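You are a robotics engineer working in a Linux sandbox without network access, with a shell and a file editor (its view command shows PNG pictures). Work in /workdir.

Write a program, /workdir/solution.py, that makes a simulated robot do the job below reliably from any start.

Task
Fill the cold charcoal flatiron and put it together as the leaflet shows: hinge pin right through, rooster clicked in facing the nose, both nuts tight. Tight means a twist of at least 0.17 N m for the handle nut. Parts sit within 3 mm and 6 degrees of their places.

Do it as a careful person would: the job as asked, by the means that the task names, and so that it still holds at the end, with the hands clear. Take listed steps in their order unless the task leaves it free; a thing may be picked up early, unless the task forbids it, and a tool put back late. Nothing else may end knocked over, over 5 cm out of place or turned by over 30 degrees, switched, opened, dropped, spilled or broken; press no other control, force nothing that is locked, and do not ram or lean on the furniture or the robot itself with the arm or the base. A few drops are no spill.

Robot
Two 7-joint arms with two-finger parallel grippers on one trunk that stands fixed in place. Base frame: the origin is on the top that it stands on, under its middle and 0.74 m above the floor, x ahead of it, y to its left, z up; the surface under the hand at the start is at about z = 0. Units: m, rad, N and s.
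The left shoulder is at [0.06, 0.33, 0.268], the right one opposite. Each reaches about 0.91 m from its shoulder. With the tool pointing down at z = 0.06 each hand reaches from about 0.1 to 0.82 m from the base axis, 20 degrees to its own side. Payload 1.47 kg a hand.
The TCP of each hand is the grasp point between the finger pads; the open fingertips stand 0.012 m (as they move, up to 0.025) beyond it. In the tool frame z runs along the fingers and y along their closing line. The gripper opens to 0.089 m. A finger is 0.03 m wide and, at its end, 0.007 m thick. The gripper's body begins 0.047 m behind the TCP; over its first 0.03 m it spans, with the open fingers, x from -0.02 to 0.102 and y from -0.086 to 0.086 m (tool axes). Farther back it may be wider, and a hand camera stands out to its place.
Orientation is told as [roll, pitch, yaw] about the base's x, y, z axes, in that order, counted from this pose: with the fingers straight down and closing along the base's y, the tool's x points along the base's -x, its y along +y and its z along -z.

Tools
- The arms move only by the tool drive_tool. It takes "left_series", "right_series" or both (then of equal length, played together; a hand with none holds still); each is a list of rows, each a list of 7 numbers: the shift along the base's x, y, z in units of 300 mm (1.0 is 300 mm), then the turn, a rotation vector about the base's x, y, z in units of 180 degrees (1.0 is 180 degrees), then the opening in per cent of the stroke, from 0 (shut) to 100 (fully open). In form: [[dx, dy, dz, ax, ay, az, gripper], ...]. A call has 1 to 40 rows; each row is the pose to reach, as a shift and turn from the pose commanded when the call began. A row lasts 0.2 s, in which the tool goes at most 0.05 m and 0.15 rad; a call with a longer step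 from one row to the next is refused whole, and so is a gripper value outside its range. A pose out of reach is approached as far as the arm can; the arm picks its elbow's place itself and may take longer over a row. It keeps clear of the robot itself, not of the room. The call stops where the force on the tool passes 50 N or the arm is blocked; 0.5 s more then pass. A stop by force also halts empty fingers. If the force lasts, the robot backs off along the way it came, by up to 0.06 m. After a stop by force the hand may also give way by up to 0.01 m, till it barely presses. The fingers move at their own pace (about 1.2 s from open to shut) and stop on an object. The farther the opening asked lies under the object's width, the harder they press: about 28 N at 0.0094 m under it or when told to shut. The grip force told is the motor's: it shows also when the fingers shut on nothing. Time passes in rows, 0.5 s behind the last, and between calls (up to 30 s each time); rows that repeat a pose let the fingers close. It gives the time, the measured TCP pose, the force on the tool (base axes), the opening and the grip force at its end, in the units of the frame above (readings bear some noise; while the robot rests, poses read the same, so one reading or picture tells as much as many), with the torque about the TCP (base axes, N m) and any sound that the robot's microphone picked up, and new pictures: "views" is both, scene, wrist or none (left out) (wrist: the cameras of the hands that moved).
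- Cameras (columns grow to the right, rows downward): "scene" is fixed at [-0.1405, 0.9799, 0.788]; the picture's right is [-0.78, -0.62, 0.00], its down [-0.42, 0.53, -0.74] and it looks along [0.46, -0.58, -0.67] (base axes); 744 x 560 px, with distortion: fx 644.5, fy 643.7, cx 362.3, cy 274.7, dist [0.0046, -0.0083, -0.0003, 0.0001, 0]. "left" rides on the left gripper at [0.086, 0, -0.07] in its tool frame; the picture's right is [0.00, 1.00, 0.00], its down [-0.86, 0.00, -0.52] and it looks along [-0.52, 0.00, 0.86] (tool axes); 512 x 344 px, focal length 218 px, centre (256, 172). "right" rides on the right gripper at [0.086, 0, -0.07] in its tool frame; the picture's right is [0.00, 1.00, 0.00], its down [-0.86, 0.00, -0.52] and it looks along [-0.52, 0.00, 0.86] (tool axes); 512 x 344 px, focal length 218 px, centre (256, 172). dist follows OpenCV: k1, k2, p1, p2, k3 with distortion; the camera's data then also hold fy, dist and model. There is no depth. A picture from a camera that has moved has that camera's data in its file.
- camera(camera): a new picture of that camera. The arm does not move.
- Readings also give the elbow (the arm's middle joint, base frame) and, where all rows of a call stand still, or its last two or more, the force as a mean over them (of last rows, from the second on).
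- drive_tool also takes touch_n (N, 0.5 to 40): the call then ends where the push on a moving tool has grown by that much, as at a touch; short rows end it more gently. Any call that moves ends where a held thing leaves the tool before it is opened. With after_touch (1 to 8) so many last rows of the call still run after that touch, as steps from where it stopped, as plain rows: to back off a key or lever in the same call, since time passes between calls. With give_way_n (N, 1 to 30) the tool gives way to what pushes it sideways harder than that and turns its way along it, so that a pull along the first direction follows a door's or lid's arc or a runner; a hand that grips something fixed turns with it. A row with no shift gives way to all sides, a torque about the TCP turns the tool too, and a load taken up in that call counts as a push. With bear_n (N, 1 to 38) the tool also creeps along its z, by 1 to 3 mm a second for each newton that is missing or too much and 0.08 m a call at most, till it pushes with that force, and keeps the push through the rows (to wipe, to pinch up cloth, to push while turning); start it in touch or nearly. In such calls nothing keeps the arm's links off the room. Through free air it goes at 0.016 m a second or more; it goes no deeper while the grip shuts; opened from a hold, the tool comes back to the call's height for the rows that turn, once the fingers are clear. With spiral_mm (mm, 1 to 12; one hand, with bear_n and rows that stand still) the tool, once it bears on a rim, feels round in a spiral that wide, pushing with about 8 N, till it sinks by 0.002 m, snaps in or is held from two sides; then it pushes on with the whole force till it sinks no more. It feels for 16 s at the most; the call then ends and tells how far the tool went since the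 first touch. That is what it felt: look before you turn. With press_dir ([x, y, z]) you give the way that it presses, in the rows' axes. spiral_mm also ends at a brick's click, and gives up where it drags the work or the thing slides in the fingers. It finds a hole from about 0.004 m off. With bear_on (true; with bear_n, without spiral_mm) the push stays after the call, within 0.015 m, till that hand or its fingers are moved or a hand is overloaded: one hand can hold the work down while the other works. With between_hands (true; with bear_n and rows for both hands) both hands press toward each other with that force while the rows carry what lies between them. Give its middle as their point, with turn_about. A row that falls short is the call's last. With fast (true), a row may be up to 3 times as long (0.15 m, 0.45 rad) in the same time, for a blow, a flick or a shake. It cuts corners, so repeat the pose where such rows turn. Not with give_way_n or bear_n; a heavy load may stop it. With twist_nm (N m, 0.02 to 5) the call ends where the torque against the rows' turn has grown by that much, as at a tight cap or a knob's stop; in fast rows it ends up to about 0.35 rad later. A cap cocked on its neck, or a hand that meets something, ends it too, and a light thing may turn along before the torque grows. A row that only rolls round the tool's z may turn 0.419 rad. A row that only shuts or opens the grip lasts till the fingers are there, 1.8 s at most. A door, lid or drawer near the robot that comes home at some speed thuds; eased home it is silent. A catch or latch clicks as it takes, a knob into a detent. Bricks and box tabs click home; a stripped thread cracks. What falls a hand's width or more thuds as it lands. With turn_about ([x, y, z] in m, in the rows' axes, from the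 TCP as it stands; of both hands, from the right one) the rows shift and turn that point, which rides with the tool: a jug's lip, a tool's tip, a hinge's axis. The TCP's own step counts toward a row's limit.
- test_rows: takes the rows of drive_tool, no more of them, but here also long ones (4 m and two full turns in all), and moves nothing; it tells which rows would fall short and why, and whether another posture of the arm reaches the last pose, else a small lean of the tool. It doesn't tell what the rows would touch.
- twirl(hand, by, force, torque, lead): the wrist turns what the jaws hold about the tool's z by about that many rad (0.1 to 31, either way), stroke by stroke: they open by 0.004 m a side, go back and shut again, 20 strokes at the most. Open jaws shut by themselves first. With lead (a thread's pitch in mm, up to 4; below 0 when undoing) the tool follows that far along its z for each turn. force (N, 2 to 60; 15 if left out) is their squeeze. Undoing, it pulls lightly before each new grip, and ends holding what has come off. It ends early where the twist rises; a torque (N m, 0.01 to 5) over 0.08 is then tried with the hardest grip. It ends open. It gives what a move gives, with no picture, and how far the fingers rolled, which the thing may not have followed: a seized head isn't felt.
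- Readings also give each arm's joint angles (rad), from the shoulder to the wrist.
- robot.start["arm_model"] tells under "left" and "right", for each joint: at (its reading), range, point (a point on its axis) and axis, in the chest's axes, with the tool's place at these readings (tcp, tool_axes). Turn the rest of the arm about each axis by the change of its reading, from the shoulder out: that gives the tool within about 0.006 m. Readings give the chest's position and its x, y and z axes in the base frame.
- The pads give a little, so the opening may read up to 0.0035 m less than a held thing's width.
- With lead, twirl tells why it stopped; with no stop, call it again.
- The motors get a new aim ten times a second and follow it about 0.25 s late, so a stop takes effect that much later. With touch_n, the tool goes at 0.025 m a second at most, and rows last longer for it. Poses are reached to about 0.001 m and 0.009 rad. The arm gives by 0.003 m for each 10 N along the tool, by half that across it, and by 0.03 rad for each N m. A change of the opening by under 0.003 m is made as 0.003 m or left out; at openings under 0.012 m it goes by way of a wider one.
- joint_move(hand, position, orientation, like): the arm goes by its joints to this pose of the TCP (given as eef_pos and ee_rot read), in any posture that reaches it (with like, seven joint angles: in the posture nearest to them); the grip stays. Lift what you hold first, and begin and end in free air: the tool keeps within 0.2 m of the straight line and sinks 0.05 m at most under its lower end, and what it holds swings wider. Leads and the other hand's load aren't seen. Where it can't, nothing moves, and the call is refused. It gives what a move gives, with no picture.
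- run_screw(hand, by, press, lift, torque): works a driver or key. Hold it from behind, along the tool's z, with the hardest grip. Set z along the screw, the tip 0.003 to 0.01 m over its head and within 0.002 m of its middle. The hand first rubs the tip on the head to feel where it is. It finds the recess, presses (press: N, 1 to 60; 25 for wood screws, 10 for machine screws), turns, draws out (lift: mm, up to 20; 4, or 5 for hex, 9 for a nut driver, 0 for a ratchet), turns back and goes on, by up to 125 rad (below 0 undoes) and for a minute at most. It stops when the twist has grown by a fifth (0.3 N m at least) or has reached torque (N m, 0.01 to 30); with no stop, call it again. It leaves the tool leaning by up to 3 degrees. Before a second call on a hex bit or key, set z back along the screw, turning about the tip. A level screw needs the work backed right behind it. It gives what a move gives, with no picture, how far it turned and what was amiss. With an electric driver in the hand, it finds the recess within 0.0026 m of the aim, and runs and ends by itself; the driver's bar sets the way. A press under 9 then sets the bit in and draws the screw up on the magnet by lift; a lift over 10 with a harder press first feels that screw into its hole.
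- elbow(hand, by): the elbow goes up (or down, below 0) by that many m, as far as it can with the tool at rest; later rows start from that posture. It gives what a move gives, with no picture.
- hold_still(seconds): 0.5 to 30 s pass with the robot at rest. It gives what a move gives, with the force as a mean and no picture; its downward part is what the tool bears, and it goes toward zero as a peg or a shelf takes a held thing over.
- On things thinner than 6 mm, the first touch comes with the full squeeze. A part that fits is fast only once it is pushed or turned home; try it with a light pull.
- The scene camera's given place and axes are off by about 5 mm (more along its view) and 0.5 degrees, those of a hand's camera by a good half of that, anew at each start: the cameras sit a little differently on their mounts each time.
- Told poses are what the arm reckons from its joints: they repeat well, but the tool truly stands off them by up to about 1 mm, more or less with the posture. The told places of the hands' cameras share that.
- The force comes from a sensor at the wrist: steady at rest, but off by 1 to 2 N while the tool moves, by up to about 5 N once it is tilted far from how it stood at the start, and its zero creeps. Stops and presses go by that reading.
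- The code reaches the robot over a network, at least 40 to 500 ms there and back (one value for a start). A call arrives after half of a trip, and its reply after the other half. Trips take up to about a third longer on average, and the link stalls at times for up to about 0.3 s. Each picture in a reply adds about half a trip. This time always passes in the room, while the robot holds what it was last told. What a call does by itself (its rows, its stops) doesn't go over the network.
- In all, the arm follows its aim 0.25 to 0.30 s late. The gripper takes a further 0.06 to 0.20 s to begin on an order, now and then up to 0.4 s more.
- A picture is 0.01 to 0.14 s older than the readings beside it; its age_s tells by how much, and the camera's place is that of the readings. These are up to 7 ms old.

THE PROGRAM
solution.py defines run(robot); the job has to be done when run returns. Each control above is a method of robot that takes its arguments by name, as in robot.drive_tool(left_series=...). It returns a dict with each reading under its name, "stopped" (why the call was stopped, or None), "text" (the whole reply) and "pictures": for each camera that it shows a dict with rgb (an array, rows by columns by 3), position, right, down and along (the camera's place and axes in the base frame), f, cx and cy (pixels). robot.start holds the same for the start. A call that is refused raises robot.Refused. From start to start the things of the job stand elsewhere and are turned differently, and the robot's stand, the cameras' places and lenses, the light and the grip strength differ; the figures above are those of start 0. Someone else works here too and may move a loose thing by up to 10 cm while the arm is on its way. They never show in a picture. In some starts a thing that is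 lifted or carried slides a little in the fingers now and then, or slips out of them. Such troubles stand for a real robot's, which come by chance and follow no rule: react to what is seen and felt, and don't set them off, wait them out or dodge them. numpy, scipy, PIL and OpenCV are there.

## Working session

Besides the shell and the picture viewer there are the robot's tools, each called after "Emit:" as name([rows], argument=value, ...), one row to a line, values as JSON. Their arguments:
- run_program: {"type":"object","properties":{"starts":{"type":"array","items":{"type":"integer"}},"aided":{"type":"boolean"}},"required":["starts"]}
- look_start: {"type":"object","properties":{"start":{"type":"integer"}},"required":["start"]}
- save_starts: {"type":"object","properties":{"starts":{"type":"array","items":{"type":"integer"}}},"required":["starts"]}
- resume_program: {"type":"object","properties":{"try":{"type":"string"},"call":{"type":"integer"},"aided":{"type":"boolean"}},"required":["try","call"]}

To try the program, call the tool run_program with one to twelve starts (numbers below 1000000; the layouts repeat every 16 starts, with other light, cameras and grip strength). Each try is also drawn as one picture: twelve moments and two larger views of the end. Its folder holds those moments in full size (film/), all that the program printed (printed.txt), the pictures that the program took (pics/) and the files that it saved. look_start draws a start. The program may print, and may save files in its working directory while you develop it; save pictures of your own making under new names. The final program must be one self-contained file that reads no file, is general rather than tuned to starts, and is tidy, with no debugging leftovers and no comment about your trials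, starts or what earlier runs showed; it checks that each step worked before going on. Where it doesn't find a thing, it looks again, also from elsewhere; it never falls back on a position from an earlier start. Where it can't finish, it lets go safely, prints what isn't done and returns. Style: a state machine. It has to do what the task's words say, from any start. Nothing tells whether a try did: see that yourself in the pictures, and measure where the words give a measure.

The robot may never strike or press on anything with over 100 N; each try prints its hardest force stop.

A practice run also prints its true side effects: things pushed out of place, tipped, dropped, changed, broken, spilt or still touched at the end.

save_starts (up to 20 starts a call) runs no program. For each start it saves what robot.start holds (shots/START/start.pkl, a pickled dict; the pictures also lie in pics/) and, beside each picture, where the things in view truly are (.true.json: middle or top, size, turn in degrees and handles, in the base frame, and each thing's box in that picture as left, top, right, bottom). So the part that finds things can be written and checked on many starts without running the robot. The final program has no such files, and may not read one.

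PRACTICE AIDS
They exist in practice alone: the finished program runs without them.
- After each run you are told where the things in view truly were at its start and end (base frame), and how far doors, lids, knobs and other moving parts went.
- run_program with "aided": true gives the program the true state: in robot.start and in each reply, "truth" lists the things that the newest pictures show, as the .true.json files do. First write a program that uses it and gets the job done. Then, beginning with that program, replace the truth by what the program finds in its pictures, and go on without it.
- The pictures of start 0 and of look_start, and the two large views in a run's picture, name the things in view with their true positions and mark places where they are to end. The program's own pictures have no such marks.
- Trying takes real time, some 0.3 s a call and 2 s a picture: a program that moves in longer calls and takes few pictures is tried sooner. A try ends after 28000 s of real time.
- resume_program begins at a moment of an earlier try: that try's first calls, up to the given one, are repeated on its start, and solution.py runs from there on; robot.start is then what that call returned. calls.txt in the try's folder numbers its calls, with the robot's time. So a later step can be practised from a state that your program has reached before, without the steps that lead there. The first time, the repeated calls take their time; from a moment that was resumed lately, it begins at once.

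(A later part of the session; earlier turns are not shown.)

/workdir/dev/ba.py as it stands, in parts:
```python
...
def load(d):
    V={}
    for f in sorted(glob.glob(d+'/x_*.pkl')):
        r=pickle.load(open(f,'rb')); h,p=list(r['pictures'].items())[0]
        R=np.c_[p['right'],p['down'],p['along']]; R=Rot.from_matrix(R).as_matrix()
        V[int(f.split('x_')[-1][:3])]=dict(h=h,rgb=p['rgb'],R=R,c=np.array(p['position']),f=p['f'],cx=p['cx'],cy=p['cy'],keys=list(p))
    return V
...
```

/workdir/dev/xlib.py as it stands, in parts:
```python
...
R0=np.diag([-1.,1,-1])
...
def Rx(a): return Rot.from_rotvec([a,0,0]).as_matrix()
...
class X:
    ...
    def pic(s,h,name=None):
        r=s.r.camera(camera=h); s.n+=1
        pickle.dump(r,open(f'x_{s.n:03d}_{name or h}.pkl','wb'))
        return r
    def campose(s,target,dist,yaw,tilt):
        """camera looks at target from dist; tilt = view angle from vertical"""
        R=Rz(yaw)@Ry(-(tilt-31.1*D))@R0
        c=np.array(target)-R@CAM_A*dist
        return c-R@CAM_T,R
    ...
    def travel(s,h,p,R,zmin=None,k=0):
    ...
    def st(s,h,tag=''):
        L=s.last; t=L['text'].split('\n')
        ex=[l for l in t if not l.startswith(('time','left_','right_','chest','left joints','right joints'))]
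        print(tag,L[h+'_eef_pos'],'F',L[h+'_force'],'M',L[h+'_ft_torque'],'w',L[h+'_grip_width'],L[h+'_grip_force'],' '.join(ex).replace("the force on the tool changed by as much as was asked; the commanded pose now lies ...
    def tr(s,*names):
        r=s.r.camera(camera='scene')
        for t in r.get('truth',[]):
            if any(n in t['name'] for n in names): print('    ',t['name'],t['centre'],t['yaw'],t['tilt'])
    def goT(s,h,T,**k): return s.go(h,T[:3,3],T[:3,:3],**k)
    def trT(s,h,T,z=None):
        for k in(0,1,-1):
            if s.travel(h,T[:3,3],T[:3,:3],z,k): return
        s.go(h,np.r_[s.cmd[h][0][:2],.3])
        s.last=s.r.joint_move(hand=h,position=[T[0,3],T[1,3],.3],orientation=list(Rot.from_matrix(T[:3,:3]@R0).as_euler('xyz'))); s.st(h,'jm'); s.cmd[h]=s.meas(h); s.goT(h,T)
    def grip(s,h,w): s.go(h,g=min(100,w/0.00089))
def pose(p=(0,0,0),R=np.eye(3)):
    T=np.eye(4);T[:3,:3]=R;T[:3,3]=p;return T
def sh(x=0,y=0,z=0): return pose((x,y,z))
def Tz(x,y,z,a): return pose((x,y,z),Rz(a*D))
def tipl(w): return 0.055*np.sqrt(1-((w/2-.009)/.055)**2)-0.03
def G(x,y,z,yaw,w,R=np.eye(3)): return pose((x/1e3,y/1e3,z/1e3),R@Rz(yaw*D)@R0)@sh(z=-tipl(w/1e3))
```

```bash
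cd /workdir; cat dev/xlib.py; cat dev/dims.py; cat dev/e6.py
```

```text
import numpy as np, pickle, os, time, json
from scipy.spatial.transform import Rotation as Rot
R0=np.diag([-1.,1,-1])
def rpy(r,p,y): return Rot.from_euler('xyz',[r,p,y]).as_matrix()@R0
def Rz(a): return Rot.from_rotvec([0,0,a]).as_matrix()
def Ry(a): return Rot.from_rotvec([0,a,0]).as_matrix()
def Rx(a): return Rot.from_rotvec([a,0,0]).as_matrix()
D=np.pi/180
CAM_T=np.array([0.0855,0,-0.07]); CAM_A=np.array([-0.5168,0,0.8561])
class X:
    def __init__(s,robot):
        s.r=robot; s.last=robot.start
        s.cmd={h:s.meas(h) for h in('left','right')}
        s.g={h:min(100,s.last[h+'_grip_width']/0.00089) if s.last[h+'_grip_force']<3 else 0 for h in('left','right')}
        s.n=0
    def meas(s,h): return np.array(s.last[h+'_eef_pos']),rpy(*s.last[h+'_ee_rot'])
    def rows(s,h,p,R,g,step=0.045,rstep=0.14,hold=0):
        p0,Ra=s.cmd[h]
        rv=Rot.from_matrix(R@Ra.T).as_rotvec(); d=np.array(p)-p0
        n=max(1,int(np.ceil(max(np.linalg.norm(d)/step,np.linalg.norm(rv)/rstep))))
        rows=[[*map(float,d*i/n/0.3),*map(float,rv*i/n/np.pi),float(g)] for i in range(1,n+1)]
        return rows+[rows[-1]]*hold
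    def go(s,h,p=None,R=None,g=None,step=0.045,rstep=0.14,hold=0,**kw):
        if p is None:p=s.cmd[h][0]
        if R is None:R=s.cmd[h][1]
        if g is None:g=s.g[h]
        s.g[h]=g
        s.last=s.r.drive_tool(**{h+'_series':s.rows(h,p,R,g,step,rstep,hold)},**kw)
        s.cmd[h]=(np.array(p,float),R)
        m=s.meas(h)
        if s.last['stopped'] or np.linalg.norm(m[0]-p)>0.003:
            print('STOP',np.round(m[0]-p,4)); s.cmd[h]=m
        return s.last
    def pic(s,h,name=None):
        r=s.r.camera(camera=h); s.n+=1
        pickle.dump(r,open(f'x_{s.n:03d}_{name or h}.pkl','wb'))
        return r
    def campose(s,target,dist,yaw,tilt):
        """camera looks at target from dist; tilt = view angle from vertical"""
        R=Rz(yaw)@Ry(-(tilt-31.1*D))@R0
        c=np.array(target)-R@CAM_A*dist
        return c-R@CAM_T,R
    def az(s,h,p): return np.arctan2(p[1]-(0.33 if h=='left' else -0.33),p[0]-0.06)
    def split(s,R):
        z=R[:,2]; ax=np.cross([0,0,-1.],z); n=np.linalg.norm(ax)
        t=ax/n*np.arctan2(n,-z[2]) if n>1e-9 else np.zeros(3)
        Y=Rot.from_rotvec(-t).as_matrix()@R@R0
        return np.arctan2(Y[1,0],Y[0,0]),t
    def travel(s,h,p,R,zmin=None,k=0):
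        p=np.array(p,float); p0,Ra=s.cmd[h]
        y0,t0=s.split(Ra); y1,t1=s.split(R)
        j7=s.last[h+'_joint angles'][6]; rel=(j7 if h=='left' else -j7)-np.pi
        y0+=2*np.pi*np.round((s.az(h,p0)+rel-y0)/2/np.pi)
        y1=s.az(h,p)+(y1-s.az(h,p))%(2*np.pi)-2*np.pi+k*2*np.pi
        w=[(p0,y0,t0)]
        if zmin:
            w+=[(np.r_[p0[:2],max(p0[2],zmin)],y0,t0),(np.r_[p[:2],max(p[2],zmin)],y1,t1)]
        w.append((p,y1,t1)); P=[]
        for a,b in zip(w,w[1:]):
            n=int(np.ceil(max(np.linalg.norm(a[0]-b[0])/0.045,(abs(a[1]-b[1])+np.linalg.norm(a[2]-b[2]))/0.14)))
            for i in range(1,n+1):
                u=i/n; P.append((a[0]+u*(b[0]-a[0]),Rot.from_rotvec(a[2]+u*(b[2]-a[2])).as_matrix()@Rz(a[1]+u*(b[1]-a[1]))@R0))
        mk=lambda L,p0,Ra:[[*map(float,(q-p0)/0.3),*map(float,Rot.from_matrix(Q@Ra.T).as_rotvec()/np.pi),float(s.g[h])] for q,Q in L]
        t=s.r.test_rows(**{h+'_series':mk(P[::-3][::-1],p0,Ra)})
        if 'short' in t['text']:
            print('skip',t['text'][-130:]); return False
        while P:
            L,P=P[:40],P[40:]
            s.last=s.r.drive_tool(**{h+'_series':mk(L,*s.cmd[h])}); s.cmd[h]=L[-1]
            m=s.meas(h)
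            if s.last['stopped'] or np.linalg.norm(m[0]-L[-1][0])>0.003:
                print('STOP',s.last['text']); s.cmd[h]=m; return False
        return True
    def st(s,h,tag=''):
        L=s.last; t=L['text'].split('\n')
        ex=[l for l in t if not l.startswith(('time','left_','right_','chest','left joints','right joints'))]
        print(tag,L[h+'_eef_pos'],'F',L[h+'_force'],'M',L[h+'_ft_torque'],'w',L[h+'_grip_width'],L[h+'_grip_force'],' '.join(ex).replace("the force on the tool changed by as much as was asked; the commanded pose now lies on the row's line, as far along as the tool got",'touch'))
    def tr(s,*names):
        r=s.r.camera(camera='scene')
        for t in r.get('truth',[]):
            if any(n in t['name'] for n in names): print('    ',t['name'],t['centre'],t['yaw'],t['tilt'])
    def goT(s,h,T,**k): return s.go(h,T[:3,3],T[:3,:3],**k)
    def trT(s,h,T,z=None):
        for k in(0,1,-1):
            if s.travel(h,T[:3,3],T[:3,:3],z,k): return
        s.go(h,np.r_[s.cmd[h][0][:2],.3])
        s.last=s.r.joint_move(hand=h,position=[T[0,3],T[1,3],.3],orientation=list(Rot.from_matrix(T[:3,:3]@R0).as_euler('xyz'))); s.st(h,'jm'); s.cmd[h]=s.meas(h); s.goT(h,T)
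    def grip(s,h,w): s.go(h,g=min(100,w/0.00089))
def pose(p=(0,0,0),R=np.eye(3)):
    T=np.eye(4);T[:3,:3]=R;T[:3,3]=p;return T
def sh(x=0,y=0,z=0): return pose((x,y,z))
def Tz(x,y,z,a): return pose((x,y,z),Rz(a*D))
def tipl(w): return 0.055*np.sqrt(1-((w/2-.009)/.055)**2)-0.03
def G(x,y,z,yaw,w,R=np.eye(3)): return pose((x/1e3,y/1e3,z/1e3),R@Rz(yaw*D)@R0)@sh(z=-tipl(w/1e3))
import sys,pickle,json,os; sys.path.insert(0,'dev')
exec(open('src/00_head.py').read()); exec(open('src/10_shape.py').read())
from ba import load
from rect import save
HX=[-88,-70,-45,-15,20,55]
P0=dict(
 body=dict(nose=-105,w0=13,w1=25,w2=37,w3=45,w4=47,w5=45.5,wr=43,rear=85,rim=61,wall=4,front=-70,floor=10,back=81,e0=86,e1=105.5,ey0=13,ey1=20,ez0=47,ez1=81,hx=96,hz=71.5,hr=3.7,nx=-85,nr=4),
 lid=dict(nose=-105,w0=13,w1=25,w2=37,w3=45,w4=47,w5=45.5,wr=43,rear=85,z0=4,z1=8,p0=-38,p1=52,br=8.5,bz=20,pr=5.2,pz=68,sr=2.8,sz=101,l0=74,l1=105,lw=12,lz0=7,lz1=22,hx=96,hz=14.5,hr=3.7,nx=-84,nr=5),
 grate=dict(x0=-72,g0=20,g1=30,g2=37,g3=39.5,g4=38.5,g5=36,x1=72,z0=6,z1=9,r0=-35,r1=-1,r2=33,r3=67,rt=1.5,rw=28,rz=15,tw=11,tz=36,s0=-49,s1=-25,s2=-11,s3=9,s4=23,s5=43,s6=57,sw=21,st=1.5),
 handle=dict(l=66,w=14,c=5,h=22,hx=45,hr=5,b=2),
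 shield=dict(l=61,w0=19,w1=25,h=11,hx=45,hr=6.2,t=1.5),
 pin=dict(hr=7.5,h0=-30,h1=-18,r=3,t0=25,t1=30,tr=1.2),
 nut=dict(r=12.2,h=14,hr=3.3),
 briq=dict(r=14,l=27,hr=3.5),
 block=dict(w=13,h=24,i=4.5),
 board=dict(l=375,w=140),
 rooster=dict(t=4,cr=8.5,c0=0,c1=4,sr=3.7,s0=-17,s1=-22,tr=1.5),
)
ROO=[(-3.5,4),(3.5,4),(3.5,10),(9,12),(16,17),(19,25),(17.5,33),(13,37),(8,34.5),(6,27),(1,24),(-3.5,26),(-4.5,33),(-4,37.5),(-7,37),(-8.5,40),(-10.5,37),(-13.5,38.5),(-13.5,34),(-18,31.5),(-13.5,29.5),(-15,20),(-10,13),(-3.5,10)]
for i,(a,b) in enumerate(ROO): P0['rooster'][f'u{i}']=a; P0['rooster'][f'v{i}']=b
def build(k,d):
    p=type('p',(),d); s=Shape(2.0 if k!='board' else 6)
    if k in('body','lid'):
        xs=[p.nose]+HX+[p.rear]; ws=[.8]+[d[f'w{i}'] for i in range(6)]+[p.wr]
    if k=='body':
        s.prism(mirrored(xs,ws),0,p.rim,solid=False,rims=(.3,1))
        xi=[p.front]+HX[2:]+[p.back]; wo=np.interp(xi,xs,ws); wi=wo-p.wall*np.array([1.12,1.06,1.01,1,1,1])
        s.opening(mirrored(xi,wi),p.rim); s.opening(mirrored(xi,wi),p.floor,weight=.3)
        sol=lambda o,a=0,b=p.rim:s.solid(ring(o,a),ring(o,b))
        for i in range(5):
            for g in(1,-1): sol(np.array([(xi[i],g*wi[i]),(xi[i+1],g*wi[i+1]),(xi[i+1],g*wo[i+1]),(xi[i],g*wo[i])]))
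        sol(mirrored(xs[:3],ws[:3])); sol(oblong(p.back,p.rear,-p.wr,p.wr)); sol(mirrored(xs,ws),0,p.floor)
        for y0,y1 in((p.ey0,p.ey1),(-p.ey1,-p.ey0)):
            s.prism(oblong(p.e0,p.e1,y0,y1),p.ez0,p.ez1)
            s.opening(circle(p.hr,(p.hz,p.hx)),y1,1,1); s.opening(circle(p.hr,(p.hz,p.hx)),y0,1,-1)
        s.opening(circle(p.nr,(p.nx,0)),p.rim)
    if k=='lid':
        s.prism(mirrored(xs,ws),p.z0,p.z1)
        for x in(p.p0,p.p1):
            s.prism(circle(p.br,(x,0)),p.z1,p.bz); s.prism(circle(p.pr,(x,0)),p.bz,p.pz); s.prism(circle(p.sr,(x,0)),p.pz,p.sz,rims=(0,1))
        s.prism(np.array([(p.z1,p.l0),(p.lz1,p.l0),(p.lz1,p.l1),(p.lz0,p.l1),(p.lz0,p.rear+1)]),-p.lw,p.lw,1)
        s.opening(circle(p.hr,(p.hz,p.hx)),p.lw,1,1); s.opening(circle(p.hr,(p.hz,p.hx)),-p.lw,1,-1)
        s.opening(circle(p.nr,(p.nx,0)),p.z1)
    if k=='grate':
        s.prism(mirrored([p.x0,-50,-20,15,48,p.x1],[d[f'g{i}'] for i in range(6)]),p.z0,p.z1)
        for i in range(4): x=d[f'r{i}']; s.prism(oblong(x-p.rt,x+p.rt,-p.rw,p.rw),p.z1,p.rz,weight=.5)
        s.prism(oblong(p.r1-p.rt,p.r1+p.rt,-p.tw,p.tw),p.rz,p.tz,rims=(0,1))
        for i in range(7): x=d[f's{i}']; s.opening(oblong(x-p.st,x+p.st,-p.sw,p.sw),p.z1)
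    if k=='handle':
        o=lambda b:mirrored([-p.l+b,-p.l+p.c,p.l-p.c,p.l-b],[p.w-p.c,p.w-b,p.w-b,p.w-p.c])
        s.prism(o(0),p.b,p.h-p.b)
        for x in(-p.hx,p.hx): s.opening(circle(p.hr,(x,0)),p.h)
    if k=='shield':
        s.prism(oblong(-p.l,p.l,-p.w0,p.w0),0,p.t,rims=(0,1))
        s.loft(ring(oblong(-p.l,p.l,p.w0-1,p.w0),0),ring(oblong(-p.l,p.l,p.w1-1,p.w1),p.h),rims=(0,1))
        s.loft(ring(oblong(-p.l,p.l,-p.w0,1-p.w0),0),ring(oblong(-p.l,p.l,-p.w1,1-p.w1),p.h),rims=(0,1))
        for x in(-p.hx,p.hx): s.opening(circle(p.hr,(x,0)),p.t)
    if k=='pin':
        s.prism(circle(p.hr),p.h0,p.h1,0); s.prism(circle(p.r),p.h1,p.t0,0,rims=(0,0)); s.cone((p.r,p.tr),(p.t0,p.t1),axis=0,rims=(0,1))
    if k=='nut':
        s.prism(circle(p.r),0,p.h); s.opening(circle(p.hr),p.h)
    if k=='briq':
        s.prism(circle(p.r,corners=6),-p.l,p.l,0); s.opening(circle(p.hr),p.l,0,1); s.opening(circle(p.hr),-p.l,0,-1)
    if k=='block':
        s.prism(oblong(-p.w,p.w,-p.w,p.w),0,p.h); s.opening(oblong(-p.i,p.i,-p.i,p.i),p.h)
    if k=='board':
        s.prism(oblong(-p.l,p.l,-p.w,p.w),-9,0,rims=(0,1))
    if k=='rooster':
        o=np.array([(d[f'v{i}'],d[f'u{i}']) for i in range(len(ROO))])[::-1]
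        s.prism(o,-p.t,p.t,1,solid=False)
        o=o[::-1]
        for I in([0,1,2,23],[2,3,4,9,10,21,22,23],[4,5,6,7,8,9],[10,11,12,14,16,18,20,21]): s.solid(ring(o[I],-p.t,1),ring(o[I],p.t,1))
        s.prism(circle(p.cr),p.c0,p.c1); s.prism(circle(p.sr),p.s0,p.c0,rims=(0,0)); s.cone((p.tr,p.sr),(p.s1,p.s0),rims=(1,0))
    return s
Tz=lambda x,y,z,a:pose((x,y,z),rotation(EZ*a*DEG))
def fitall(V,OBJ,he,PD,ranges,fixed=()):
  M3=np.array([[.33,.34,.33],[1,-1,0],[.5,.5,-1]],'f')
  for v in V.values():
    v['im']=cv2.GaussianBlur(v['rgb'].astype('f')@M3.T,(0,0),.6); v.setdefault('dx',np.zeros(6))
  idx={};n=0
  def add(key,m):
    nonlocal n; idx[key]=np.arange(n,n+m); n+=m
  for k in PD: add(k,len(PD[k]))
  for i in range(len(OBJ)): add(('o',i),6)
  for h in he: add(h,6)
  for i in V: add(('v',i),6)
  T0=[o['T'].copy() for o in OBJ]
  def cam(v):
    x=he[v['h']]+v['dx']; return v['c']+v['R']@x[:3], v['R']@rotation(x[3:])
  for L in ranges:
    S={};dP={}
    for k,d in PD.items():
        s=S[k]=build(k,d).done(); ln=np.vstack(s.lines); cnt=np.maximum(1,np.round(np.linalg.norm(ln[:,3:6]-ln[:,:3],axis=1)/s.spacing)).astype(int)
        ix=np.repeat(np.arange(len(ln)),cnt); al=np.concatenate([(np.arange(m)+.5)/m for m in cnt])[:,None]
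        J=[]
        for q in d:
            l2=(np.vstack(build(k,{**d,q:d[q]+.01}).lines)-ln)/.01; J.append(l2[ix,:3]*(1-al)+l2[ix,3:6]*al)
        dP[k]=np.stack(J,-1)
    H=np.zeros((n,n)); b=np.zeros(n); allr=[]
    for vi,v in V.items():
        c,R=cam(v); v['draw']=[]
        for oi,o in enumerate(OBJ):
            if 'views' in o and vi not in o['views']: continue
            s=S[o['k']]; T=o['T']; e=apply(inverse(T),c); r=e-s.points
            a=(r*s.left).sum(1)>0; bb=(r*s.right).sum(1)>0
            W=apply(T,s.points); Q=(W-c)@R; z=np.maximum(Q[:,2],1e-4); uv=Q[:,:2]/z[:,None]*v['f']+[255.5,171.5]
            ok=np.where(s.outline_only,a!=bb,a|bb)&(z>.03)&(np.linalg.norm(Q,axis=1)<.33)&(abs(uv-[255.5,171.5])<[248,164]).all(1)
            ok&=~((uv[:,1]>205)&(abs(uv[:,0]-257)>72)&(abs(uv[:,0]-257)<125+(uv[:,1]-205)*.9))
            I=np.nonzero(ok)[0]
            for o2 in OBJ:
                if len(I) and ('views' not in o2 or vi in o2['views']): Ti=inverse(o2['T']); I=I[~S[o2['k']].hides(apply(Ti,c),apply(Ti,W[I]))]
            if len(I)<5: continue
            Q=Q[I];uv=uv[I];W=W[I]; t=s.tangents[I]@T[:3,:3].T@R; t=t[:,:2]-Q[:,:2]/Q[:,2:]*t[:,2:]; fs=np.minimum(1,np.linalg.norm(t,axis=1)); nn=unit(t)[:,::-1]*[1,-1]
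            ss=np.arange(-L-1,L+1.01,.5); m=(uv[:,None]+nn[:,None]*ss[None,:,None]).astype('f')
            pr=cv2.remap(v['im'],m[...,0],m[...,1],cv2.INTER_CUBIC,borderMode=cv2.BORDER_REPLICATE); g=np.linalg.norm(pr[:,2:]-pr[:,:-2],axis=2)
            pk=(g[:,1:-1]>=g[:,:-2])&(g[:,1:-1]>g[:,2:]); sc=pk*np.sqrt(g[:,1:-1])*np.exp(-.5*(ss[2:-2]/(.6*L))**2); j=sc.argmax(1)+1; ar=np.arange(len(j))
            g0,g1,g2=g[ar,j-1],g[ar,j],g[ar,j+1]; d=ss[j+1]+.5*np.clip(.5*(g0-g2)/np.minimum(g0-2*g1+g2,-1e-6),-.5,.5)
            w=(sc.max(1)>0)*g1**2/(g1**2+25)*s.weights[I]*fs/(1+(d/(.25*L))**2)*.3
            Jq=np.c_[nn,-(nn*Q[:,:2]).sum(1)/Q[:,2]]*v['f']/Q[:,2:]; Jw=Jq@R.T
            Jc=np.c_[-Jq,-np.cross(Q,Jq)]
            J=np.c_[np.einsum('ni,nik->nk',Jw@T[:3,:3],dP[o['k']][I]),Jw,np.cross(W-T[:3,3],Jw),Jc,Jc]
            ii=np.r_[idx[o['k']],idx['o',oi],idx[v['h']],idx['v',vi]]
            H[np.ix_(ii,ii)]+=J.T@(J*w[:,None]); b[ii]+=J.T@(w*d); allr.append(d[g1>8]); v['draw'].append(uv)
    def prior(ii,sig,cur): H[ii,ii]+=1/sig**2; b[ii]-=cur/sig**2
    for k in PD: prior(idx[k],np.array([.01 if (k,q) in fixed else 1. if k=='rooster' else 3. for q in PD[k]]),np.array([PD[k][q]-P0[k][q] for q in PD[k]]))
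    for i,o in enumerate(OBJ): prior(idx['o',i],np.array([.0004,.0004,.00005,.0003,.0003,.006] if not o.get('free') else [.002]*3+[.05]*3),gap(T0[i],o['T']))
    for h in he: prior(idx[h],np.array([.003]*3+[.02]*3),he[h])
    for i,v in V.items(): prior(idx['v',i],np.array([.0004]*3+[.0015]*3),v['dx'])
    x=np.linalg.solve(H,b)*1.3; sd=np.sqrt(np.diag(np.linalg.inv(H)))
    for k in PD:
        for q,dx in zip(PD[k],x[idx[k]]): PD[k][q]+=dx
    for i,o in enumerate(OBJ): o['T']=nudge(o['T'],x[idx['o',i]])
    for h in he: he[h]=he[h]+x[idx[h]]
    for i,v in V.items(): v['dx']=v['dx']+x[idx['v',i]]
  print('res',np.median(abs(np.concatenate(allr))))
  for k in PD: print(k,' '.join(f'{q}={PD[k][q]:.1f}'+('?' if s>.8 else '') for q,s in zip(PD[k],sd[idx[k]])))
  for o in OBJ: print(o['k'],(o['T'][:3,3]*1000).round(1),round(heading(o['T'])/DEG,2),o['T'][2,:3].round(3))
  for h in he: print(h,(he[h]*1000).round(2),(np.std([v['dx'] for v in V.values() if v['h']==h],0)*1000).round(2))
  for v in V.values(): v['c'],v['R']=cam(v)
def show(v,box=(96,10,416,330),s=1.6):
    im=cv2.resize((255*(v['rgb']/255)**.7).astype('uint8')[box[1]:box[3],box[0]:box[2]],None,fx=s,fy=s,interpolation=cv2.INTER_CUBIC)
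    for uv in v['draw']:
        q=np.round((uv-box[:2]+.5)*s-.5).astype(int); q=q[(q>=0).all(1)&(q<im.shape[1::-1]).all(1)]; im[q[:,1],q[:,0]]=(0,255,0)
    return im
if __name__=='__main__':
  V=load('runs/004_start2'); he=pickle.load(open('data/he004.pkl','rb'))
  OBJ=[dict(k='body',T=Tz(.292,.2995,.009,-90)),dict(k='lid',T=Tz(.218,.058,.009,69)),dict(k='grate',T=Tz(.199,.522,.023,36)@turn(EY,-4*DEG)@shift(z=-.018),free=1),
   dict(k='handle',T=Tz(.377,.025,.009,-90)),dict(k='shield',T=Tz(.423,.218,.009,179)),dict(k='pin',T=Tz(.422,.145,.026,0),free=1),dict(k='nut',T=Tz(.465,-.026,.009,0)),dict(k='nut',T=Tz(.516,-.004,0,0)),
   dict(k='briq',T=Tz(.31,.577,.021,-86)),dict(k='briq',T=Tz(.208,.285,.021,69)),dict(k='block',T=Tz(.422,.425,.009,0),free=1),dict(k='board',T=Tz(.342,.3,.009,-90)),
   dict(k='rooster',T=Tz(.452,.516,.017,151)@turn(EX,98*DEG)@shift(0.0005,0,-.009),free=1)]
  PD={k:dict(d) for k,d in P0.items()}
  fitall(V,OBJ,he,PD,[8,8,8,6,6,6,4,4,4,3,3,3,2,2,2,2],fixed=[('rooster','c0'),('block','h'),('pin','h0'),('grate','x1'),('grate','tz')])
  pickle.dump((V,OBJ,PD),open('data/fit004.pkl','wb'))
  save([[show(V[i]) for i in r] for r in([21,32,9],[2,42,51],[46,11,29])])
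def run(robot):
    x=X(robot)
    for h,p in(('left',[.33,.5,.25]),('right',[.35,-.1,.25])):
      for yaw in(-30,-90,-180,-250):
        x.travel(h,p,Rz(yaw*D)@R0)
        for k in range(2):
            r=x.go(h,views='wrist') if k==0 else robot.camera(camera=h)
            c=r['pictures'][h]; q,R=x.meas(h); C=np.c_[c['right'],c['down'],c['along']]; q0,Rc=x.cmd[h]
            print(h,yaw,((c['position']-q)@R*1000).round(1),(Rot.from_matrix(R.T@C).as_euler('ZXY')*1000).round(1),'cmd',((q-q0)*1000).round(1),(Rot.from_matrix(Rc.T@R).as_rotvec()*1000).round(1),c['age_s'],list(r['pictures']))
```

```bash
cd /workdir; ls runs; cat dev/e4.py; echo ------; cat dev/e5.py; ls runs/007_start2; tail -30 runs/007_start2/calls.txt | cut -c1-200; python3 -c "
import json
for t in json.load(open('shots/2/pics/000_scene.true.json')): print(t)" 2>&1 | cut -c1-300 | head -30
```

```text
002_start4
003_start2
004_start2
005_start2
006_start2
007_start2
008_start2
def run(robot):
    x=X(robot)
    B=Tz(.2913,.2995,.009,-90); h='left'
    x.grip(h,0)
    for z in(56,54,52):
        x.trT(h,B@G(20,22,z,0,0),0.15 if z==56 else None)
        x.goT(h,B@G(20,40,z,0,0),step=0.0005,touch_n=2.5); x.st(h,f'probe {z}'); x.goT(h,B@G(20,22,z,0,0))
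    x.goT(h,B@G(-20,10,56,0,0)); x.goT(h,B@G(-20,10,50,0,0));x.goT(h,B@G(-20,30,50,0,0),step=0.0005,touch_n=2.5); x.st(h,'probe front'); x.goT(h,B@G(-20,10,50,0,0))
    for BR,bx,off in((Tz(.309,.5766,.021,-85.7),-13.3,4),(Tz(.2073,.285,.021,69.1),22.7,0)):
        g=G(0,-off,4,90,54)
        x.trT(h,sh(z=.09)@BR@g,.15); x.grip(h,.07); x.goT(h,BR@g,step=.02); x.grip(h,0); x.st(h,'gripped')
        T=B@Tz(bx/1e3,0,.05,90)@g
        x.trT(h,sh(z=.04)@T,.15); x.pic(h,'briq')
        x.goT(h,T,step=.004,touch_n=4); x.st(h,'down'); x.tr('briq'); x.grip(h,.0565); x.st(h,'open'); x.goT(h,sh(z=.05)@T,step=.01); x.pic(h,'briq'); x.tr('briq')
    BR=Tz(.3882,.446,.021,44); g=G(-12,0,-3,0,28)
    x.trT(h,sh(z=.05)@BR@g,.15); x.grip(h,.036); x.goT(h,BR@g,step=.01,touch_n=5); x.grip(h,0); x.st(h,'gripped')
    x.goT(h,sh(z=.05)@BR@g); x.last=robot.hold_still(seconds=15); x.st(h,'held'); x.tr('briq')
    BR=Tz(.33,.5,.021,90); x.trT(h,sh(z=.03)@BR@g); x.goT(h,BR@g,step=.01); x.grip(h,.07)
    g=G(0,0,4,90,54); x.trT(h,sh(z=.04)@BR@g,.09);x.goT(h,BR@g,step=.02); x.grip(h,0); x.st(h,'gripped')
    T=B@Tz(.0557,0,.05,90)@g
    x.trT(h,sh(z=.04)@T,.15);x.goT(h,T,step=.004,touch_n=4); x.st(h,'down'); x.grip(h,.0565); x.goT(h,sh(z=.05)@T,step=.01); x.pic(h,'briq'); x.tr('briq','grate','body')
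    x.trT(h,G(330,600,200,-90,89),.2)
    h='right'
    L=Tz(.2173,.0582,.009,69.2); g=G(52.2,0,42,90,11)
    x.trT(h,sh(z=.08)@L@g,.25); x.grip(h,.03); x.goT(h,L@g,step=.01,touch_n=5); x.st(h,'at'); x.grip(h,0); x.st(h,'gripped')
    x.goT(h,sh(z=.09)@L@g,step=.02,hold=3); x.st(h,'lifted'); x.pic(h,'lid'); x.tr('lid')
    T=B@sh(z=.057)@g
    x.trT(h,sh(z=.035)@T); x.pic(h,'lid'); x.tr('lid')
    x.goT(h,sh(z=-.003)@T,step=.002,touch_n=12); x.st(h,'down'); x.tr('lid'); x.grip(h,.03); x.goT(h,sh(z=.08)@T,step=.02); x.pic(h,'lid'); x.tr('lid','body')
------
def run(robot):
    x=X(robot)
    B=Tz(.2913,.2995,.009,-90); h='right'
    g=G(52.2,0,42,94,11)
    T=B@sh(z=.057)@g
    x.goT(h,sh(z=.025)@T,rstep=.02); x.tr('lid')
    x.goT(h,sh(z=-.003)@T,step=.002,touch_n=12); x.st(h,'down'); x.tr('lid'); x.grip(h,.03); x.goT(h,sh(z=.08)@T,step=.02); x.pic(h,'lid'); x.tr('lid','body')
    P=Tz(.4214,.1453,.0262,0); g=pose((-.034,0,0),Rx(35*D)@R0)@sh(z=.004-tipl(.015))
    x.trT(h,P@g@sh(z=-.06),.22); x.pic(h,'pin'); x.grip(h,.021); x.goT(h,P@g,step=.01,touch_n=5); x.st(h,'at'); x.grip(h,0); x.st(h,'gripped')
    x.goT(h,sh(z=.07)@P@g); x.pic(h,'pin'); x.tr('pin')
    T=B@Tz(.0957,-.0036,.071,90)@g
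    x.goT(h,sh(-.055,-.06,.03)@T); x.goT(h,sh(-.052)@T); x.pic(h,'pin'); x.tr('pin')
    for d in(-.044,-.038,-.03,-.02,-.012,-.006,-.003,0,.002):
        x.goT(h,sh(d)@T,step=.002,touch_n=15,hold=2); x.st(h,f'in {d}'); 
    x.tr('pin','body','lid');x.pic(h,'pin')
calls.txt
film
film.png
pics
printed.txt
solution.py
x_001_lid.pkl
x_002_pin.pkl
x_003_pin.pkl
x_004_pin.pkl
x_005_pin.pkl
151 240.5 s drive_tool
152 240.7 s camera
153 242.8 s drive_tool
154 244.4 s drive_tool
155 244.6 s camera
156 244.7 s camera
157 244.9 s test_rows
158 247.4 s drive_tool
159 247.8 s camera
160 248.9 s drive_tool
161 252.0 s drive_tool
162 253.5 s drive_tool
163 254.7 s drive_tool
164 254.8 s camera
165 255.0 s camera
166 257.5 s drive_tool
167 258.6 s drive_tool
168 258.7 s camera
169 258.9 s camera
170 261.0 s drive_tool
171 262.7 s drive_tool
172 264.8 s drive_tool
173 267.0 s drive_tool
174 268.9 s drive_tool
175 270.8 s drive_tool
176 272.8 s drive_tool
177 274.1 s drive_tool
178 275.6 s drive_tool
179 275.7 s camera
180 275.9 s camera
time_s
things
```

View /workdir/start0/pics/000_scene.png

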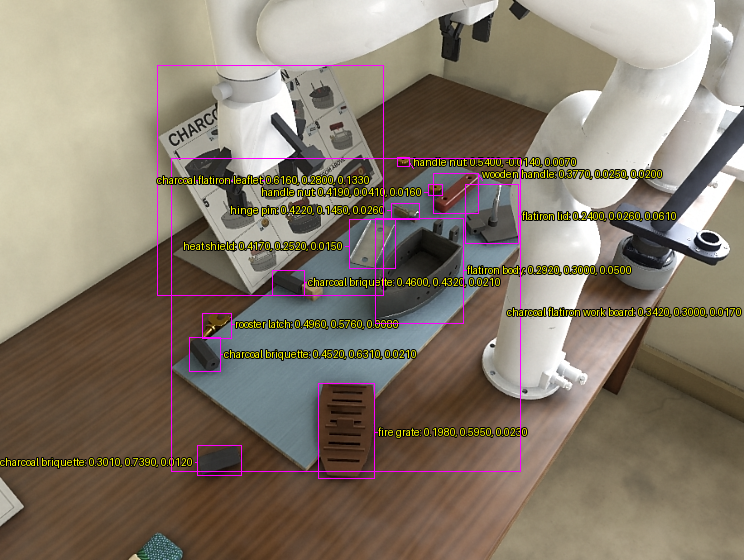

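```bash
cd /workdir; cat runs/007_start2/printed.txt | cut -c1-260; python3 -c "
import json
for t in json.load(open('shots/2/pics/000_scene.true.json'))['things']: print(t)" 2>&1 | cut -c1-330 | head -30; cat dev/mont.py; cat dev/rect.py; ls runs/007_start2/pics | head -30; ls data/a
```

```text
     flatiron lid [0.289, 0.299, 0.142] -90.0 1
STOP [-0.0013  0.0008  0.0205]
down [0.29, 0.2481, 0.1504] F [-0.6, 0.6, -3.6] M [-0.35, 0.0, -0.03] w 0.0112 28.0 stopped in row 9 (right hand): touch
     flatiron lid [0.283, 0.3, 0.134] -84.0 3
     flatiron lid [0.287, 0.302, 0.127] -84.0 10
     flatiron body [0.292, 0.299, 0.05] -90.0 0
at [0.3882, 0.1325, 0.0424] F [-0.5, -0.7, 0.5] M [0.04, -0.06, -0.05] w 0.0209 0.1 
gripped [0.3882, 0.1326, 0.0427] F [-0.6, -0.2, 1.2] M [0.07, -0.08, -0.04] w 0.0155 27.8 
     hinge pin [0.422, 0.144, 0.096] -89.0 90
     hinge pin [0.237, 0.203, 0.08] -89.0 90
in -0.044 [0.2103, 0.1912, 0.0965] F [-0.6, -0.7, -0.1] M [0.07, -0.06, -0.06] w 0.0155 28.1 
in -0.038 [0.2162, 0.1914, 0.0963] F [-0.4, -0.6, -0.2] M [0.07, -0.02, -0.03] w 0.0155 27.7 
in -0.03 [0.2242, 0.1912, 0.0971] F [-0.6, -0.2, 0.2] M [-0.03, -0.05, -0.06] w 0.0155 27.4 
in -0.02 [0.2337, 0.1914, 0.0966] F [-2.0, -0.4, -0.2] M [0.02, -0.07, -0.05] w 0.0155 28.4 
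in -0.012 [0.2404, 0.1912, 0.0963] F [-4.6, -2.7, 1.3] M [0.09, -0.1, 0.01] w 0.0155 27.4 
STOP [-0.0064 -0.0001 -0.0009]
in -0.006 [0.2413, 0.1917, 0.0963] F [-10.4, -2.2, 2.2] M [0.14, -0.11, 0.15] w 0.0155 27.5 
STOP [ 0.0027 -0.0011 -0.001 ]
in -0.003 [0.2534, 0.1907, 0.0962] F [-7.0, -2.9, -0.6] M [0.03, -0.04, 0.11] w 0.0155 27.8 
in 0 [0.2537, 0.1908, 0.0964] F [-6.6, -3.3, -1.9] M [0.01, 0.0, 0.04] w 0.0155 27.8 
in 0.002 [0.2539, 0.1907, 0.0962] F [-9.4, -6.9, 0.6] M [-0.01, -0.08, 0.05] w 0.0155 28.0 
     flatiron lid [0.3, 0.304, 0.126] -83.0 9
     hinge pin [0.288, 0.202, 0.079] -90.0 90
     flatiron body [0.298, 0.298, 0.05] -85.0 0
{'name': 'fire grate', 'centre': [0.199, 0.522, 0.023], 'size': [0.144, 0.08, 0.036], 'yaw': 36.0, 'tilt': 4, 'foot_top_z': [-0.001, 0.046], 'box': [302, 408, 415, 468]}
{'name': 'charcoal briquette', 'centre': [0.389, 0.446, 0.021], 'size': [0.028, 0.054, 0.024], 'yaw': -46.0, 'tilt': 0, 'foot_top_z': [0.009, 0.033], 'box': [246, 325, 286, 351]}
{'name': 'charcoal briquette', 'centre': [0.31, 0.577, 0.021], 'size': [0.028, 0.054, 0.024], 'yaw': -176.0, 'tilt': 0, 'foot_top_z': [0.009, 0.033], 'box': [246, 409, 283, 455]}
{'name': 'charcoal briquette', 'centre': [0.208, 0.285, 0.021], 'size': [0.028, 0.054, 0.024], 'yaw': -21.0, 'tilt': 0, 'foot_top_z': [0.009, 0.033], 'box': [404, 287, 441, 320]}
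{'name': 'flatiron lid', 'centre': [0.218, 0.058, 0.061], 'size': [0.21, 0.094, 0.103], 'yaw': 69.0, 'tilt': 0, 'foot_top_z': [0.009, 0.112], 'box': [416, 159, 491, 250]}
{'name': 'hinge pin', 'centre': [0.422, 0.145, 0.026], 'size': [0.015, 0.015, 0.06], 'yaw': -90.0, 'tilt': 91, 'foot_top_z': [0.018, 0.034], 'box': [326, 198, 358, 214]}
{'name': 'heat shield', 'centre': [0.423, 0.218, 0.015], 'size': [0.122, 0.05, 0.011], 'yaw': 179.0, 'tilt': 0, 'foot_top_z': [0.009, 0.02], 'box': [284, 214, 358, 258]}
{'name': 'wooden handle', 'centre': [0.377, 0.025, 0.02], 'size': [0.132, 0.028, 0.022], 'yaw': -90.0, 'tilt': 0, 'foot_top_z': [0.009, 0.031], 'box': [371, 150, 412, 201]}
{'name': 'rooster latch', 'centre': [0.452, 0.516, 0.017], 'size': [0.037, 0.018, 0.06], 'yaw': 151.0, 'tilt': 98, 'foot_top_z': [0.004, 0.03], 'box': [181, 347, 223, 378]}
{'name': 'handle nut', 'centre': [0.516, -0.004, 0.007], 'size': [0.025, 0.025, 0.014], 'yaw': -73.0, 'tilt': 0, 'foot_top_z': [0.0, 0.014], 'box': [328, 145, 341, 157]}
{'name': 'handle nut', 'centre': [0.465, -0.026, 0.016], 'size': [0.025, 0.025, 0.014], 'yaw': -95.0, 'tilt': 0, 'foot_top_z': [0.009, 0.023], 'box': [356, 142, 369, 154]}
{'name': 'charcoal flatiron leaflet', 'centre': [0.618, 0.316, 0.133], 'size': [0.42, 0.193, 0.265], 'yaw': -93.0, 'tilt': 0, 'foot_top_z': [0.0, 0.265], 'box': [11, 62, 308, 352]}
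{'name': 'charcoal flatiron work board', 'centre': [0.342, 0.3, 0.017], 'size': [0.75, 0.28, 0.033], 'yaw': -90.0, 'tilt': 0, 'foot_top_z': [0.0, 0.033], 'box': [116, 136, 485, 542]}
{'name': 'flatiron body', 'centre': [0.292, 0.299, 0.05], 'size': [0.211, 0.094, 0.081], 'yaw': -90.0, 'tilt': 0, 'foot_top_z': [0.009, 0.09], 'box': [333, 214, 418, 346]}
#!/usr/bin/env python3
"""mont.py [-c cols] [-s scale] [-r] [-b l,t,r,b] [-g gamma] files -> /tmp/a.png"""
import sys,argparse,os,numpy as np
from PIL import Image,ImageDraw
p=argparse.ArgumentParser();p.add_argument('-c',type=int,default=3);p.add_argument('-s',type=float,default=1);p.add_argument('-r',action='store_true');p.add_argument('-b');p.add_argument('-g',type=float,default=1);p.add_argument('-o',default='/tmp/a.png');p.add_argument('f',nargs='+')
a=p.parse_args();ims=[]
for f in a.f:
    im=Image.open(f).convert('RGB')
    if a.b: im=im.crop(tuple(map(int,a.b.split(','))))
    if a.r: im=im.rotate(180)
    if a.g!=1: im=Image.fromarray((255*(np.array(im)/255)**a.g).astype('uint8'))
    im=im.resize((int(im.width*a.s),int(im.height*a.s)),Image.BICUBIC)
    ImageDraw.Draw(im).text((3,3),os.path.basename(f),fill=(255,255,0));ims.append(im)
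w=max(i.width for i in ims);h=max(i.height for i in ims);c=min(a.c,len(ims))
W=Image.new('RGB',(w*c,h*((len(ims)+c-1)//c)))
for i,im in enumerate(ims):W.paste(im,((i%c)*w,(i//c)*h))
W.save(a.o)
import pickle,numpy as np,cv2,sys
sys.path.insert(0,'dev')
from ba import load,Rot
def loadc():
    V=load('runs/004_start2'); he=pickle.load(open('data/he004.pkl','rb'))
    for v in V.values():
        x=he[v['h']]; v['c']=v['c']+v['R']@x[:3]; v['R']=v['R']@Rot.from_rotvec(x[3:6]).as_matrix()
    return V
def rect(v,o,ex,ey,xr,yr,s=5,g=0.7,step=10):
    xs=np.arange(xr[0],xr[1],1/s); ys=np.arange(yr[1],yr[0],-1/s)
    P=np.array(o)+(xs[None,:,None]*np.array(ex)+ys[:,None,None]*np.array(ey))/1000
    Q=(P-v['c'])@v['R']; u=(Q[...,0]/Q[...,2]*v['f']+v['cx']-.5).astype('f'); w=(Q[...,1]/Q[...,2]*v['f']+v['cy']-.5).astype('f')
    im=cv2.remap(v['rgb'],u,w,cv2.INTER_CUBIC); im=(255*(im/255)**g).astype('uint8')
    for x in range(int(np.ceil(xr[0]/step))*step,xr[1],step):
        for y in range(int(np.ceil(yr[0]/step))*step,yr[1],step):
            cv2.drawMarker(im,(int((x-xr[0])*s),int((yr[1]-y)*s)),(0,255,0),cv2.MARKER_CROSS,5)
            cv2.putText(im,str(y),(0,int((yr[1]-y)*s)+4),0,.35,(255,255,0))
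        cv2.putText(im,str(x),(int((x-xr[0])*s)-8,10),0,.35,(255,255,0))
    return im
def save(rows,f='/tmp/a.png'):
    R=[]
    for r in rows:
        h=max(i.shape[0] for i in r); R.append(np.hstack([np.pad(i,((0,h-i.shape[0]),(0,4),(0,0))) for i in r]))
    w=max(i.shape[1] for i in R); cv2.imwrite(f,np.vstack([np.pad(i,((0,4),(0,w-i.shape[1]),(0,0))) for i in R])[...,::-1])
if __name__=='__main__':
    V=loadc(); c=lambda a:np.array([np.cos(a*np.pi/180),np.sin(a*np.pi/180),0]); Z=np.array([0,0,1.])
    gx=c(36)*np.cos(.07)+Z*np.sin(.07)
    save([[rect(V[21],[.292,.299,.073],c(-90),c(0),(-115,115),(-55,55),4),rect(V[32],[.292+.02,.299,.009],c(-90),Z,(65,115),(40,90),8)],
      [rect(V[1],[.218,.058,.014],c(69),c(159),(-115,115),(-55,55),4),rect(V[43],[.452,.516,.02],c(151),c(241),(-30,30),(-35,35),6)],
      [rect(V[9],[.218,.058,.009],c(69),Z,(-75,115),(-5,110),4),rect(V[36],[.199,.522,.017],gx,c(126),(-85,85),(-50,50),4.4)]])
180_scene.json
180_scene.png
182_scene.json
182_scene.png
185_right.json
185_right.png
186_scene.json
186_scene.png
189_right.json
189_right.png
194_right.json
194_right.png
195_scene.json
195_scene.png
198_right.json
198_right.png
199_scene.json
199_scene.png
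210_scene.json
210_scene.png
211_right.json
211_right.png
01_lid.png
02_lid.png
03_lid.png
04_lid.png
05_lid.png
06_lid.png
07_lid.png
08_lid.png
09_lid.png
10_lid.png
11_handle.png
12_handle.png
13_handle.png
14_handle.png
15_handle.png
16_handle.png
17_handle.png
18_handle.png
19_nut.png
20_nut.png
21_body.png
22_body.png
23_body.png
24_body.png
25_body.png
26_body.png
27_body.png
28_nose.png
29_nose.png
30_hinge.png
31_hinge.png
32_hinge.png
33_hinge.png
34_grate.png
35_grate.png
36_grate.png
37_grate.png
38_grate.png
39_grate.png
40_grate.png
41_grate.png
42_grate.png
43_rooster.png
44_rooster.png
45_rooster.png
46_rooster.png
47_rooster.png
48_rooster.png
49_briq.png
50_briq.png
51_pin.png
52_pin.png
```

```bash
cd /workdir; python3 dev/mont.py -c 2 start0/pics/000_left.png start0/pics/000_right.png $(ls runs/007_start2/pics/*right.png | head -4)
```

```text
(no output)
```

View /tmp/a.png

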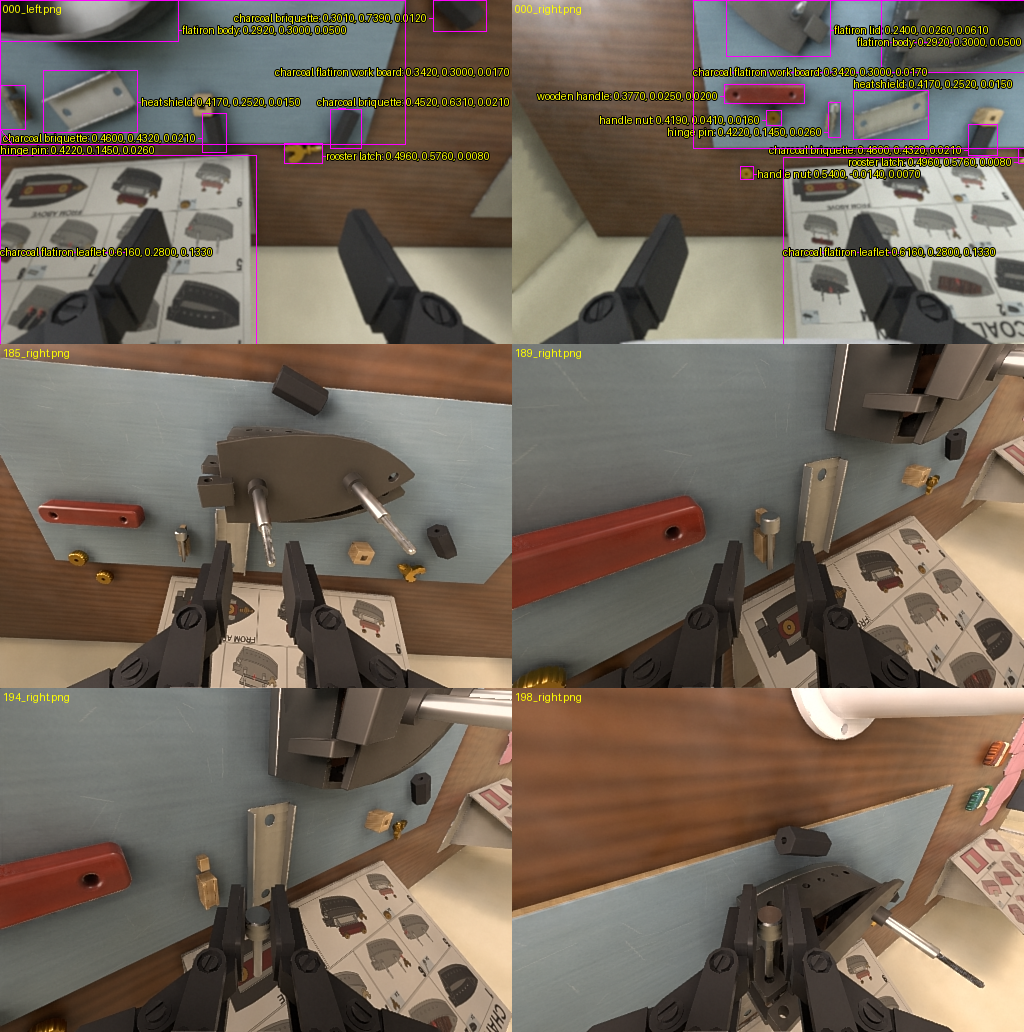

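```bash
cd /workdir; cat > dev/e7.py <<'EOF'
def run(robot):
    x=X(robot)
    B=Tz(.2913,.2995,.009,-90); h='right'
    g=G(52.2,0,42,94,11)
    T=sh(.0028,0.0005)@B@sh(z=.057)@g
    x.goT(h,sh(z=.022)@T,rstep=.02); x.tr('lid','body')
    x.goT(h,sh(z=-.003)@T,step=.002,touch_n=3); x.st(h,'down'); x.tr('lid')
    x.goT(h,sh(z=-.003)@T,step=.002,touch_n=8); x.st(h,'down'); x.tr('lid')
    x.grip(h,.03); x.goT(h,sh(z=.08)@T,step=.02); x.pic(h,'lid'); x.tr('lid','body')
    P=Tz(.4214,.1453,.0262,0); g=pose((-.034,0,0),Rx(35*D)@R0)@sh(z=.004-tipl(.015))
    x.trT(h,P@g@sh(z=-.06),.22); x.grip(h,.021); x.goT(h,P@g,step=.01,touch_n=5); x.st(h,'at'); x.grip(h,0); x.st(h,'gripped')
    x.goT(h,sh(z=.07)@P@g); x.tr('pin')
    T=B@Tz(.0957,-.0036,.071,90)@g
    x.goT(h,sh(-.055,-.06,.03)@T); x.goT(h,sh(-.052)@T); x.pic(h,'pin'); x.tr('pin')
EOF
cat dev/xlib.py dev/e7.py > solution.py; sed -n 145,153p runs/007_start2/calls.txt
```

```text
145 228.3 s test_rows
146 229.6 s drive_tool
147 234.1 s joint_move
148 236.2 s drive_tool
149 237.8 s drive_tool
150 237.9 s camera
151 240.5 s drive_tool
152 240.7 s camera
153 242.8 s drive_tool
```

Emit:
resume_program(try="007_start2", call=151, aided=true)

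```text
start 2: the program ran to its end; ended at 264 s after 21 calls; force stops 0; side effects: coal pin is still touched; picture: runs/009_start2/film.png
truly, at the start (base frame, m): fire grate middle [0.199, 0.522, 0.023], turned 36.0 degrees; charcoal briquette middle [0.389, 0.446, 0.021], turned -46.0 degrees; charcoal briquette middle [0.31, 0.577, 0.021], turned -176.0 degrees; charcoal briquette middle [0.208, 0.285, 0.021], turned -21.0 degrees; flatiron lid middle [0.218, 0.058, 0.061], turned 69.0 degrees; hinge pin middle [0.422, 0.145, 0.026], turned -90.0 degrees; heat shield middle [0.423, 0.218, 0.015], turned 179.0 degrees; wooden handle middle [0.377, 0.025, 0.02], turned -90.0 degrees; rooster latch middle [0.452, 0.516, 0.017], turned 151.0 degrees; handle nut middle [0.516, -0.004, 0.007], turned -73.0 degrees; handle nut middle [0.465, -0.026, 0.016], turned -95.0 degrees; charcoal flatiron leaflet middle [0.618, 0.316, 0.133], turned -93.0 degrees; charcoal flatiron work board middle [0.342, 0.3, 0.017], turned -90.0 degrees; flatiron body middle [0.292, 0.299, 0.05], turned -90.0 degrees
truly, at the end (base frame, m): fire grate middle [0.29, 0.293, 0.039], turned -90.0 degrees; charcoal briquette middle [0.386, 0.535, 0.021], turned -47.0 degrees; charcoal briquette middle [0.293, 0.314, 0.043], turned -89.0 degrees; charcoal briquette middle [0.208, 0.285, 0.021], turned -21.0 degrees; flatiron lid middle [0.29, 0.303, 0.128], turned -84.0 degrees; hinge pin middle [0.237, 0.202, 0.08], turned -90.0 degrees; heat shield middle [0.423, 0.218, 0.015], turned 179.0 degrees; wooden handle middle [0.377, 0.025, 0.02], turned -90.0 degrees; rooster latch middle [0.452, 0.516, 0.017], turned 151.0 degrees; handle nut middle [0.516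, -0.004, 0.007], turned -73.0 degrees; flatiron body middle [0.292, 0.299, 0.05], turned -90.0 degrees; charcoal flatiron work board middle [0.342, 0.3, 0.017], turned -90.0 degrees; folded green pouch middle [0.26, 0.9, 0.009], turned -86.0 degrees; folded orange pouch middle [0.16, 0.865, 0.009], turned -96.0 degrees; charcoal flatiron leaflet middle [0.618, 0.316, 0.133], turned -93.0 degrees
     flatiron lid [0.287, 0.298, 0.138] -83.0 3
     flatiron body [0.292, 0.299, 0.05] -90.0 0
STOP [ 0.0009 -0.0009  0.0211]
down [0.295, 0.2469, 0.151] F [-0.2, 0.4, -5.3] M [-0.19, -0.09, 0.01] w 0.0112 28.2 stopped in row 4 (right hand): touch
     flatiron lid [0.288, 0.298, 0.135] -83.0 3
STOP [ 0.0011 -0.0002  0.0207]
down [0.2952, 0.2476, 0.1506] F [0.4, 0.9, -3.9] M [-0.24, -0.1, 0.03] w 0.0112 27.9 stopped in row 5 (right hand): touch
     flatiron lid [0.29, 0.299, 0.134] -85.0 2
     flatiron lid [0.29, 0.303, 0.128] -84.0 7
     flatiron body [0.292, 0.299, 0.05] -90.0 0
at [0.3868, 0.1329, 0.042] F [-0.4, -0.5, 0.1] M [0.06, -0.03, -0.03] w 0.0205 0.1 
gripped [0.3867, 0.133, 0.0424] F [-0.6, 0.0, 1.1] M [0.08, -0.07, -0.03] w 0.0155 28.1 
     hinge pin [0.422, 0.144, 0.095] -90.0 90
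     hinge pin [0.237, 0.202, 0.08] -90.0 90
```

```bash
cd /workdir; cat > dev/e7.py <<'EOF'
def run(robot):
    x=X(robot)
    B=Tz(.2913,.2995,.009,-90); h='right'
    g=G(52.2,0,42,94,11)
    T=sh(.0025,0.003)@B@sh(z=.057)@g
    x.tr('lid')
    x.goT(h,sh(z=.022)@T,rstep=.02); x.tr('lid','body')
    for z in (19,17,15,12,9,6,4):
        x.goT(h,sh(z=z/1000)@T,step=.001,touch_n=3); x.st(h,f'down {z}'); x.tr('lid')
        if x.last['stopped']: break
    x.pic(h,'lid')
    p,R=x.campose([.2913,.21,.08],.14,-140*D,60*D); x.travel('left',p,R,.25); x.pic('left','lid')
EOF
cat dev/xlib.py dev/e7.py > solution.py
```

```text
(no output)
```

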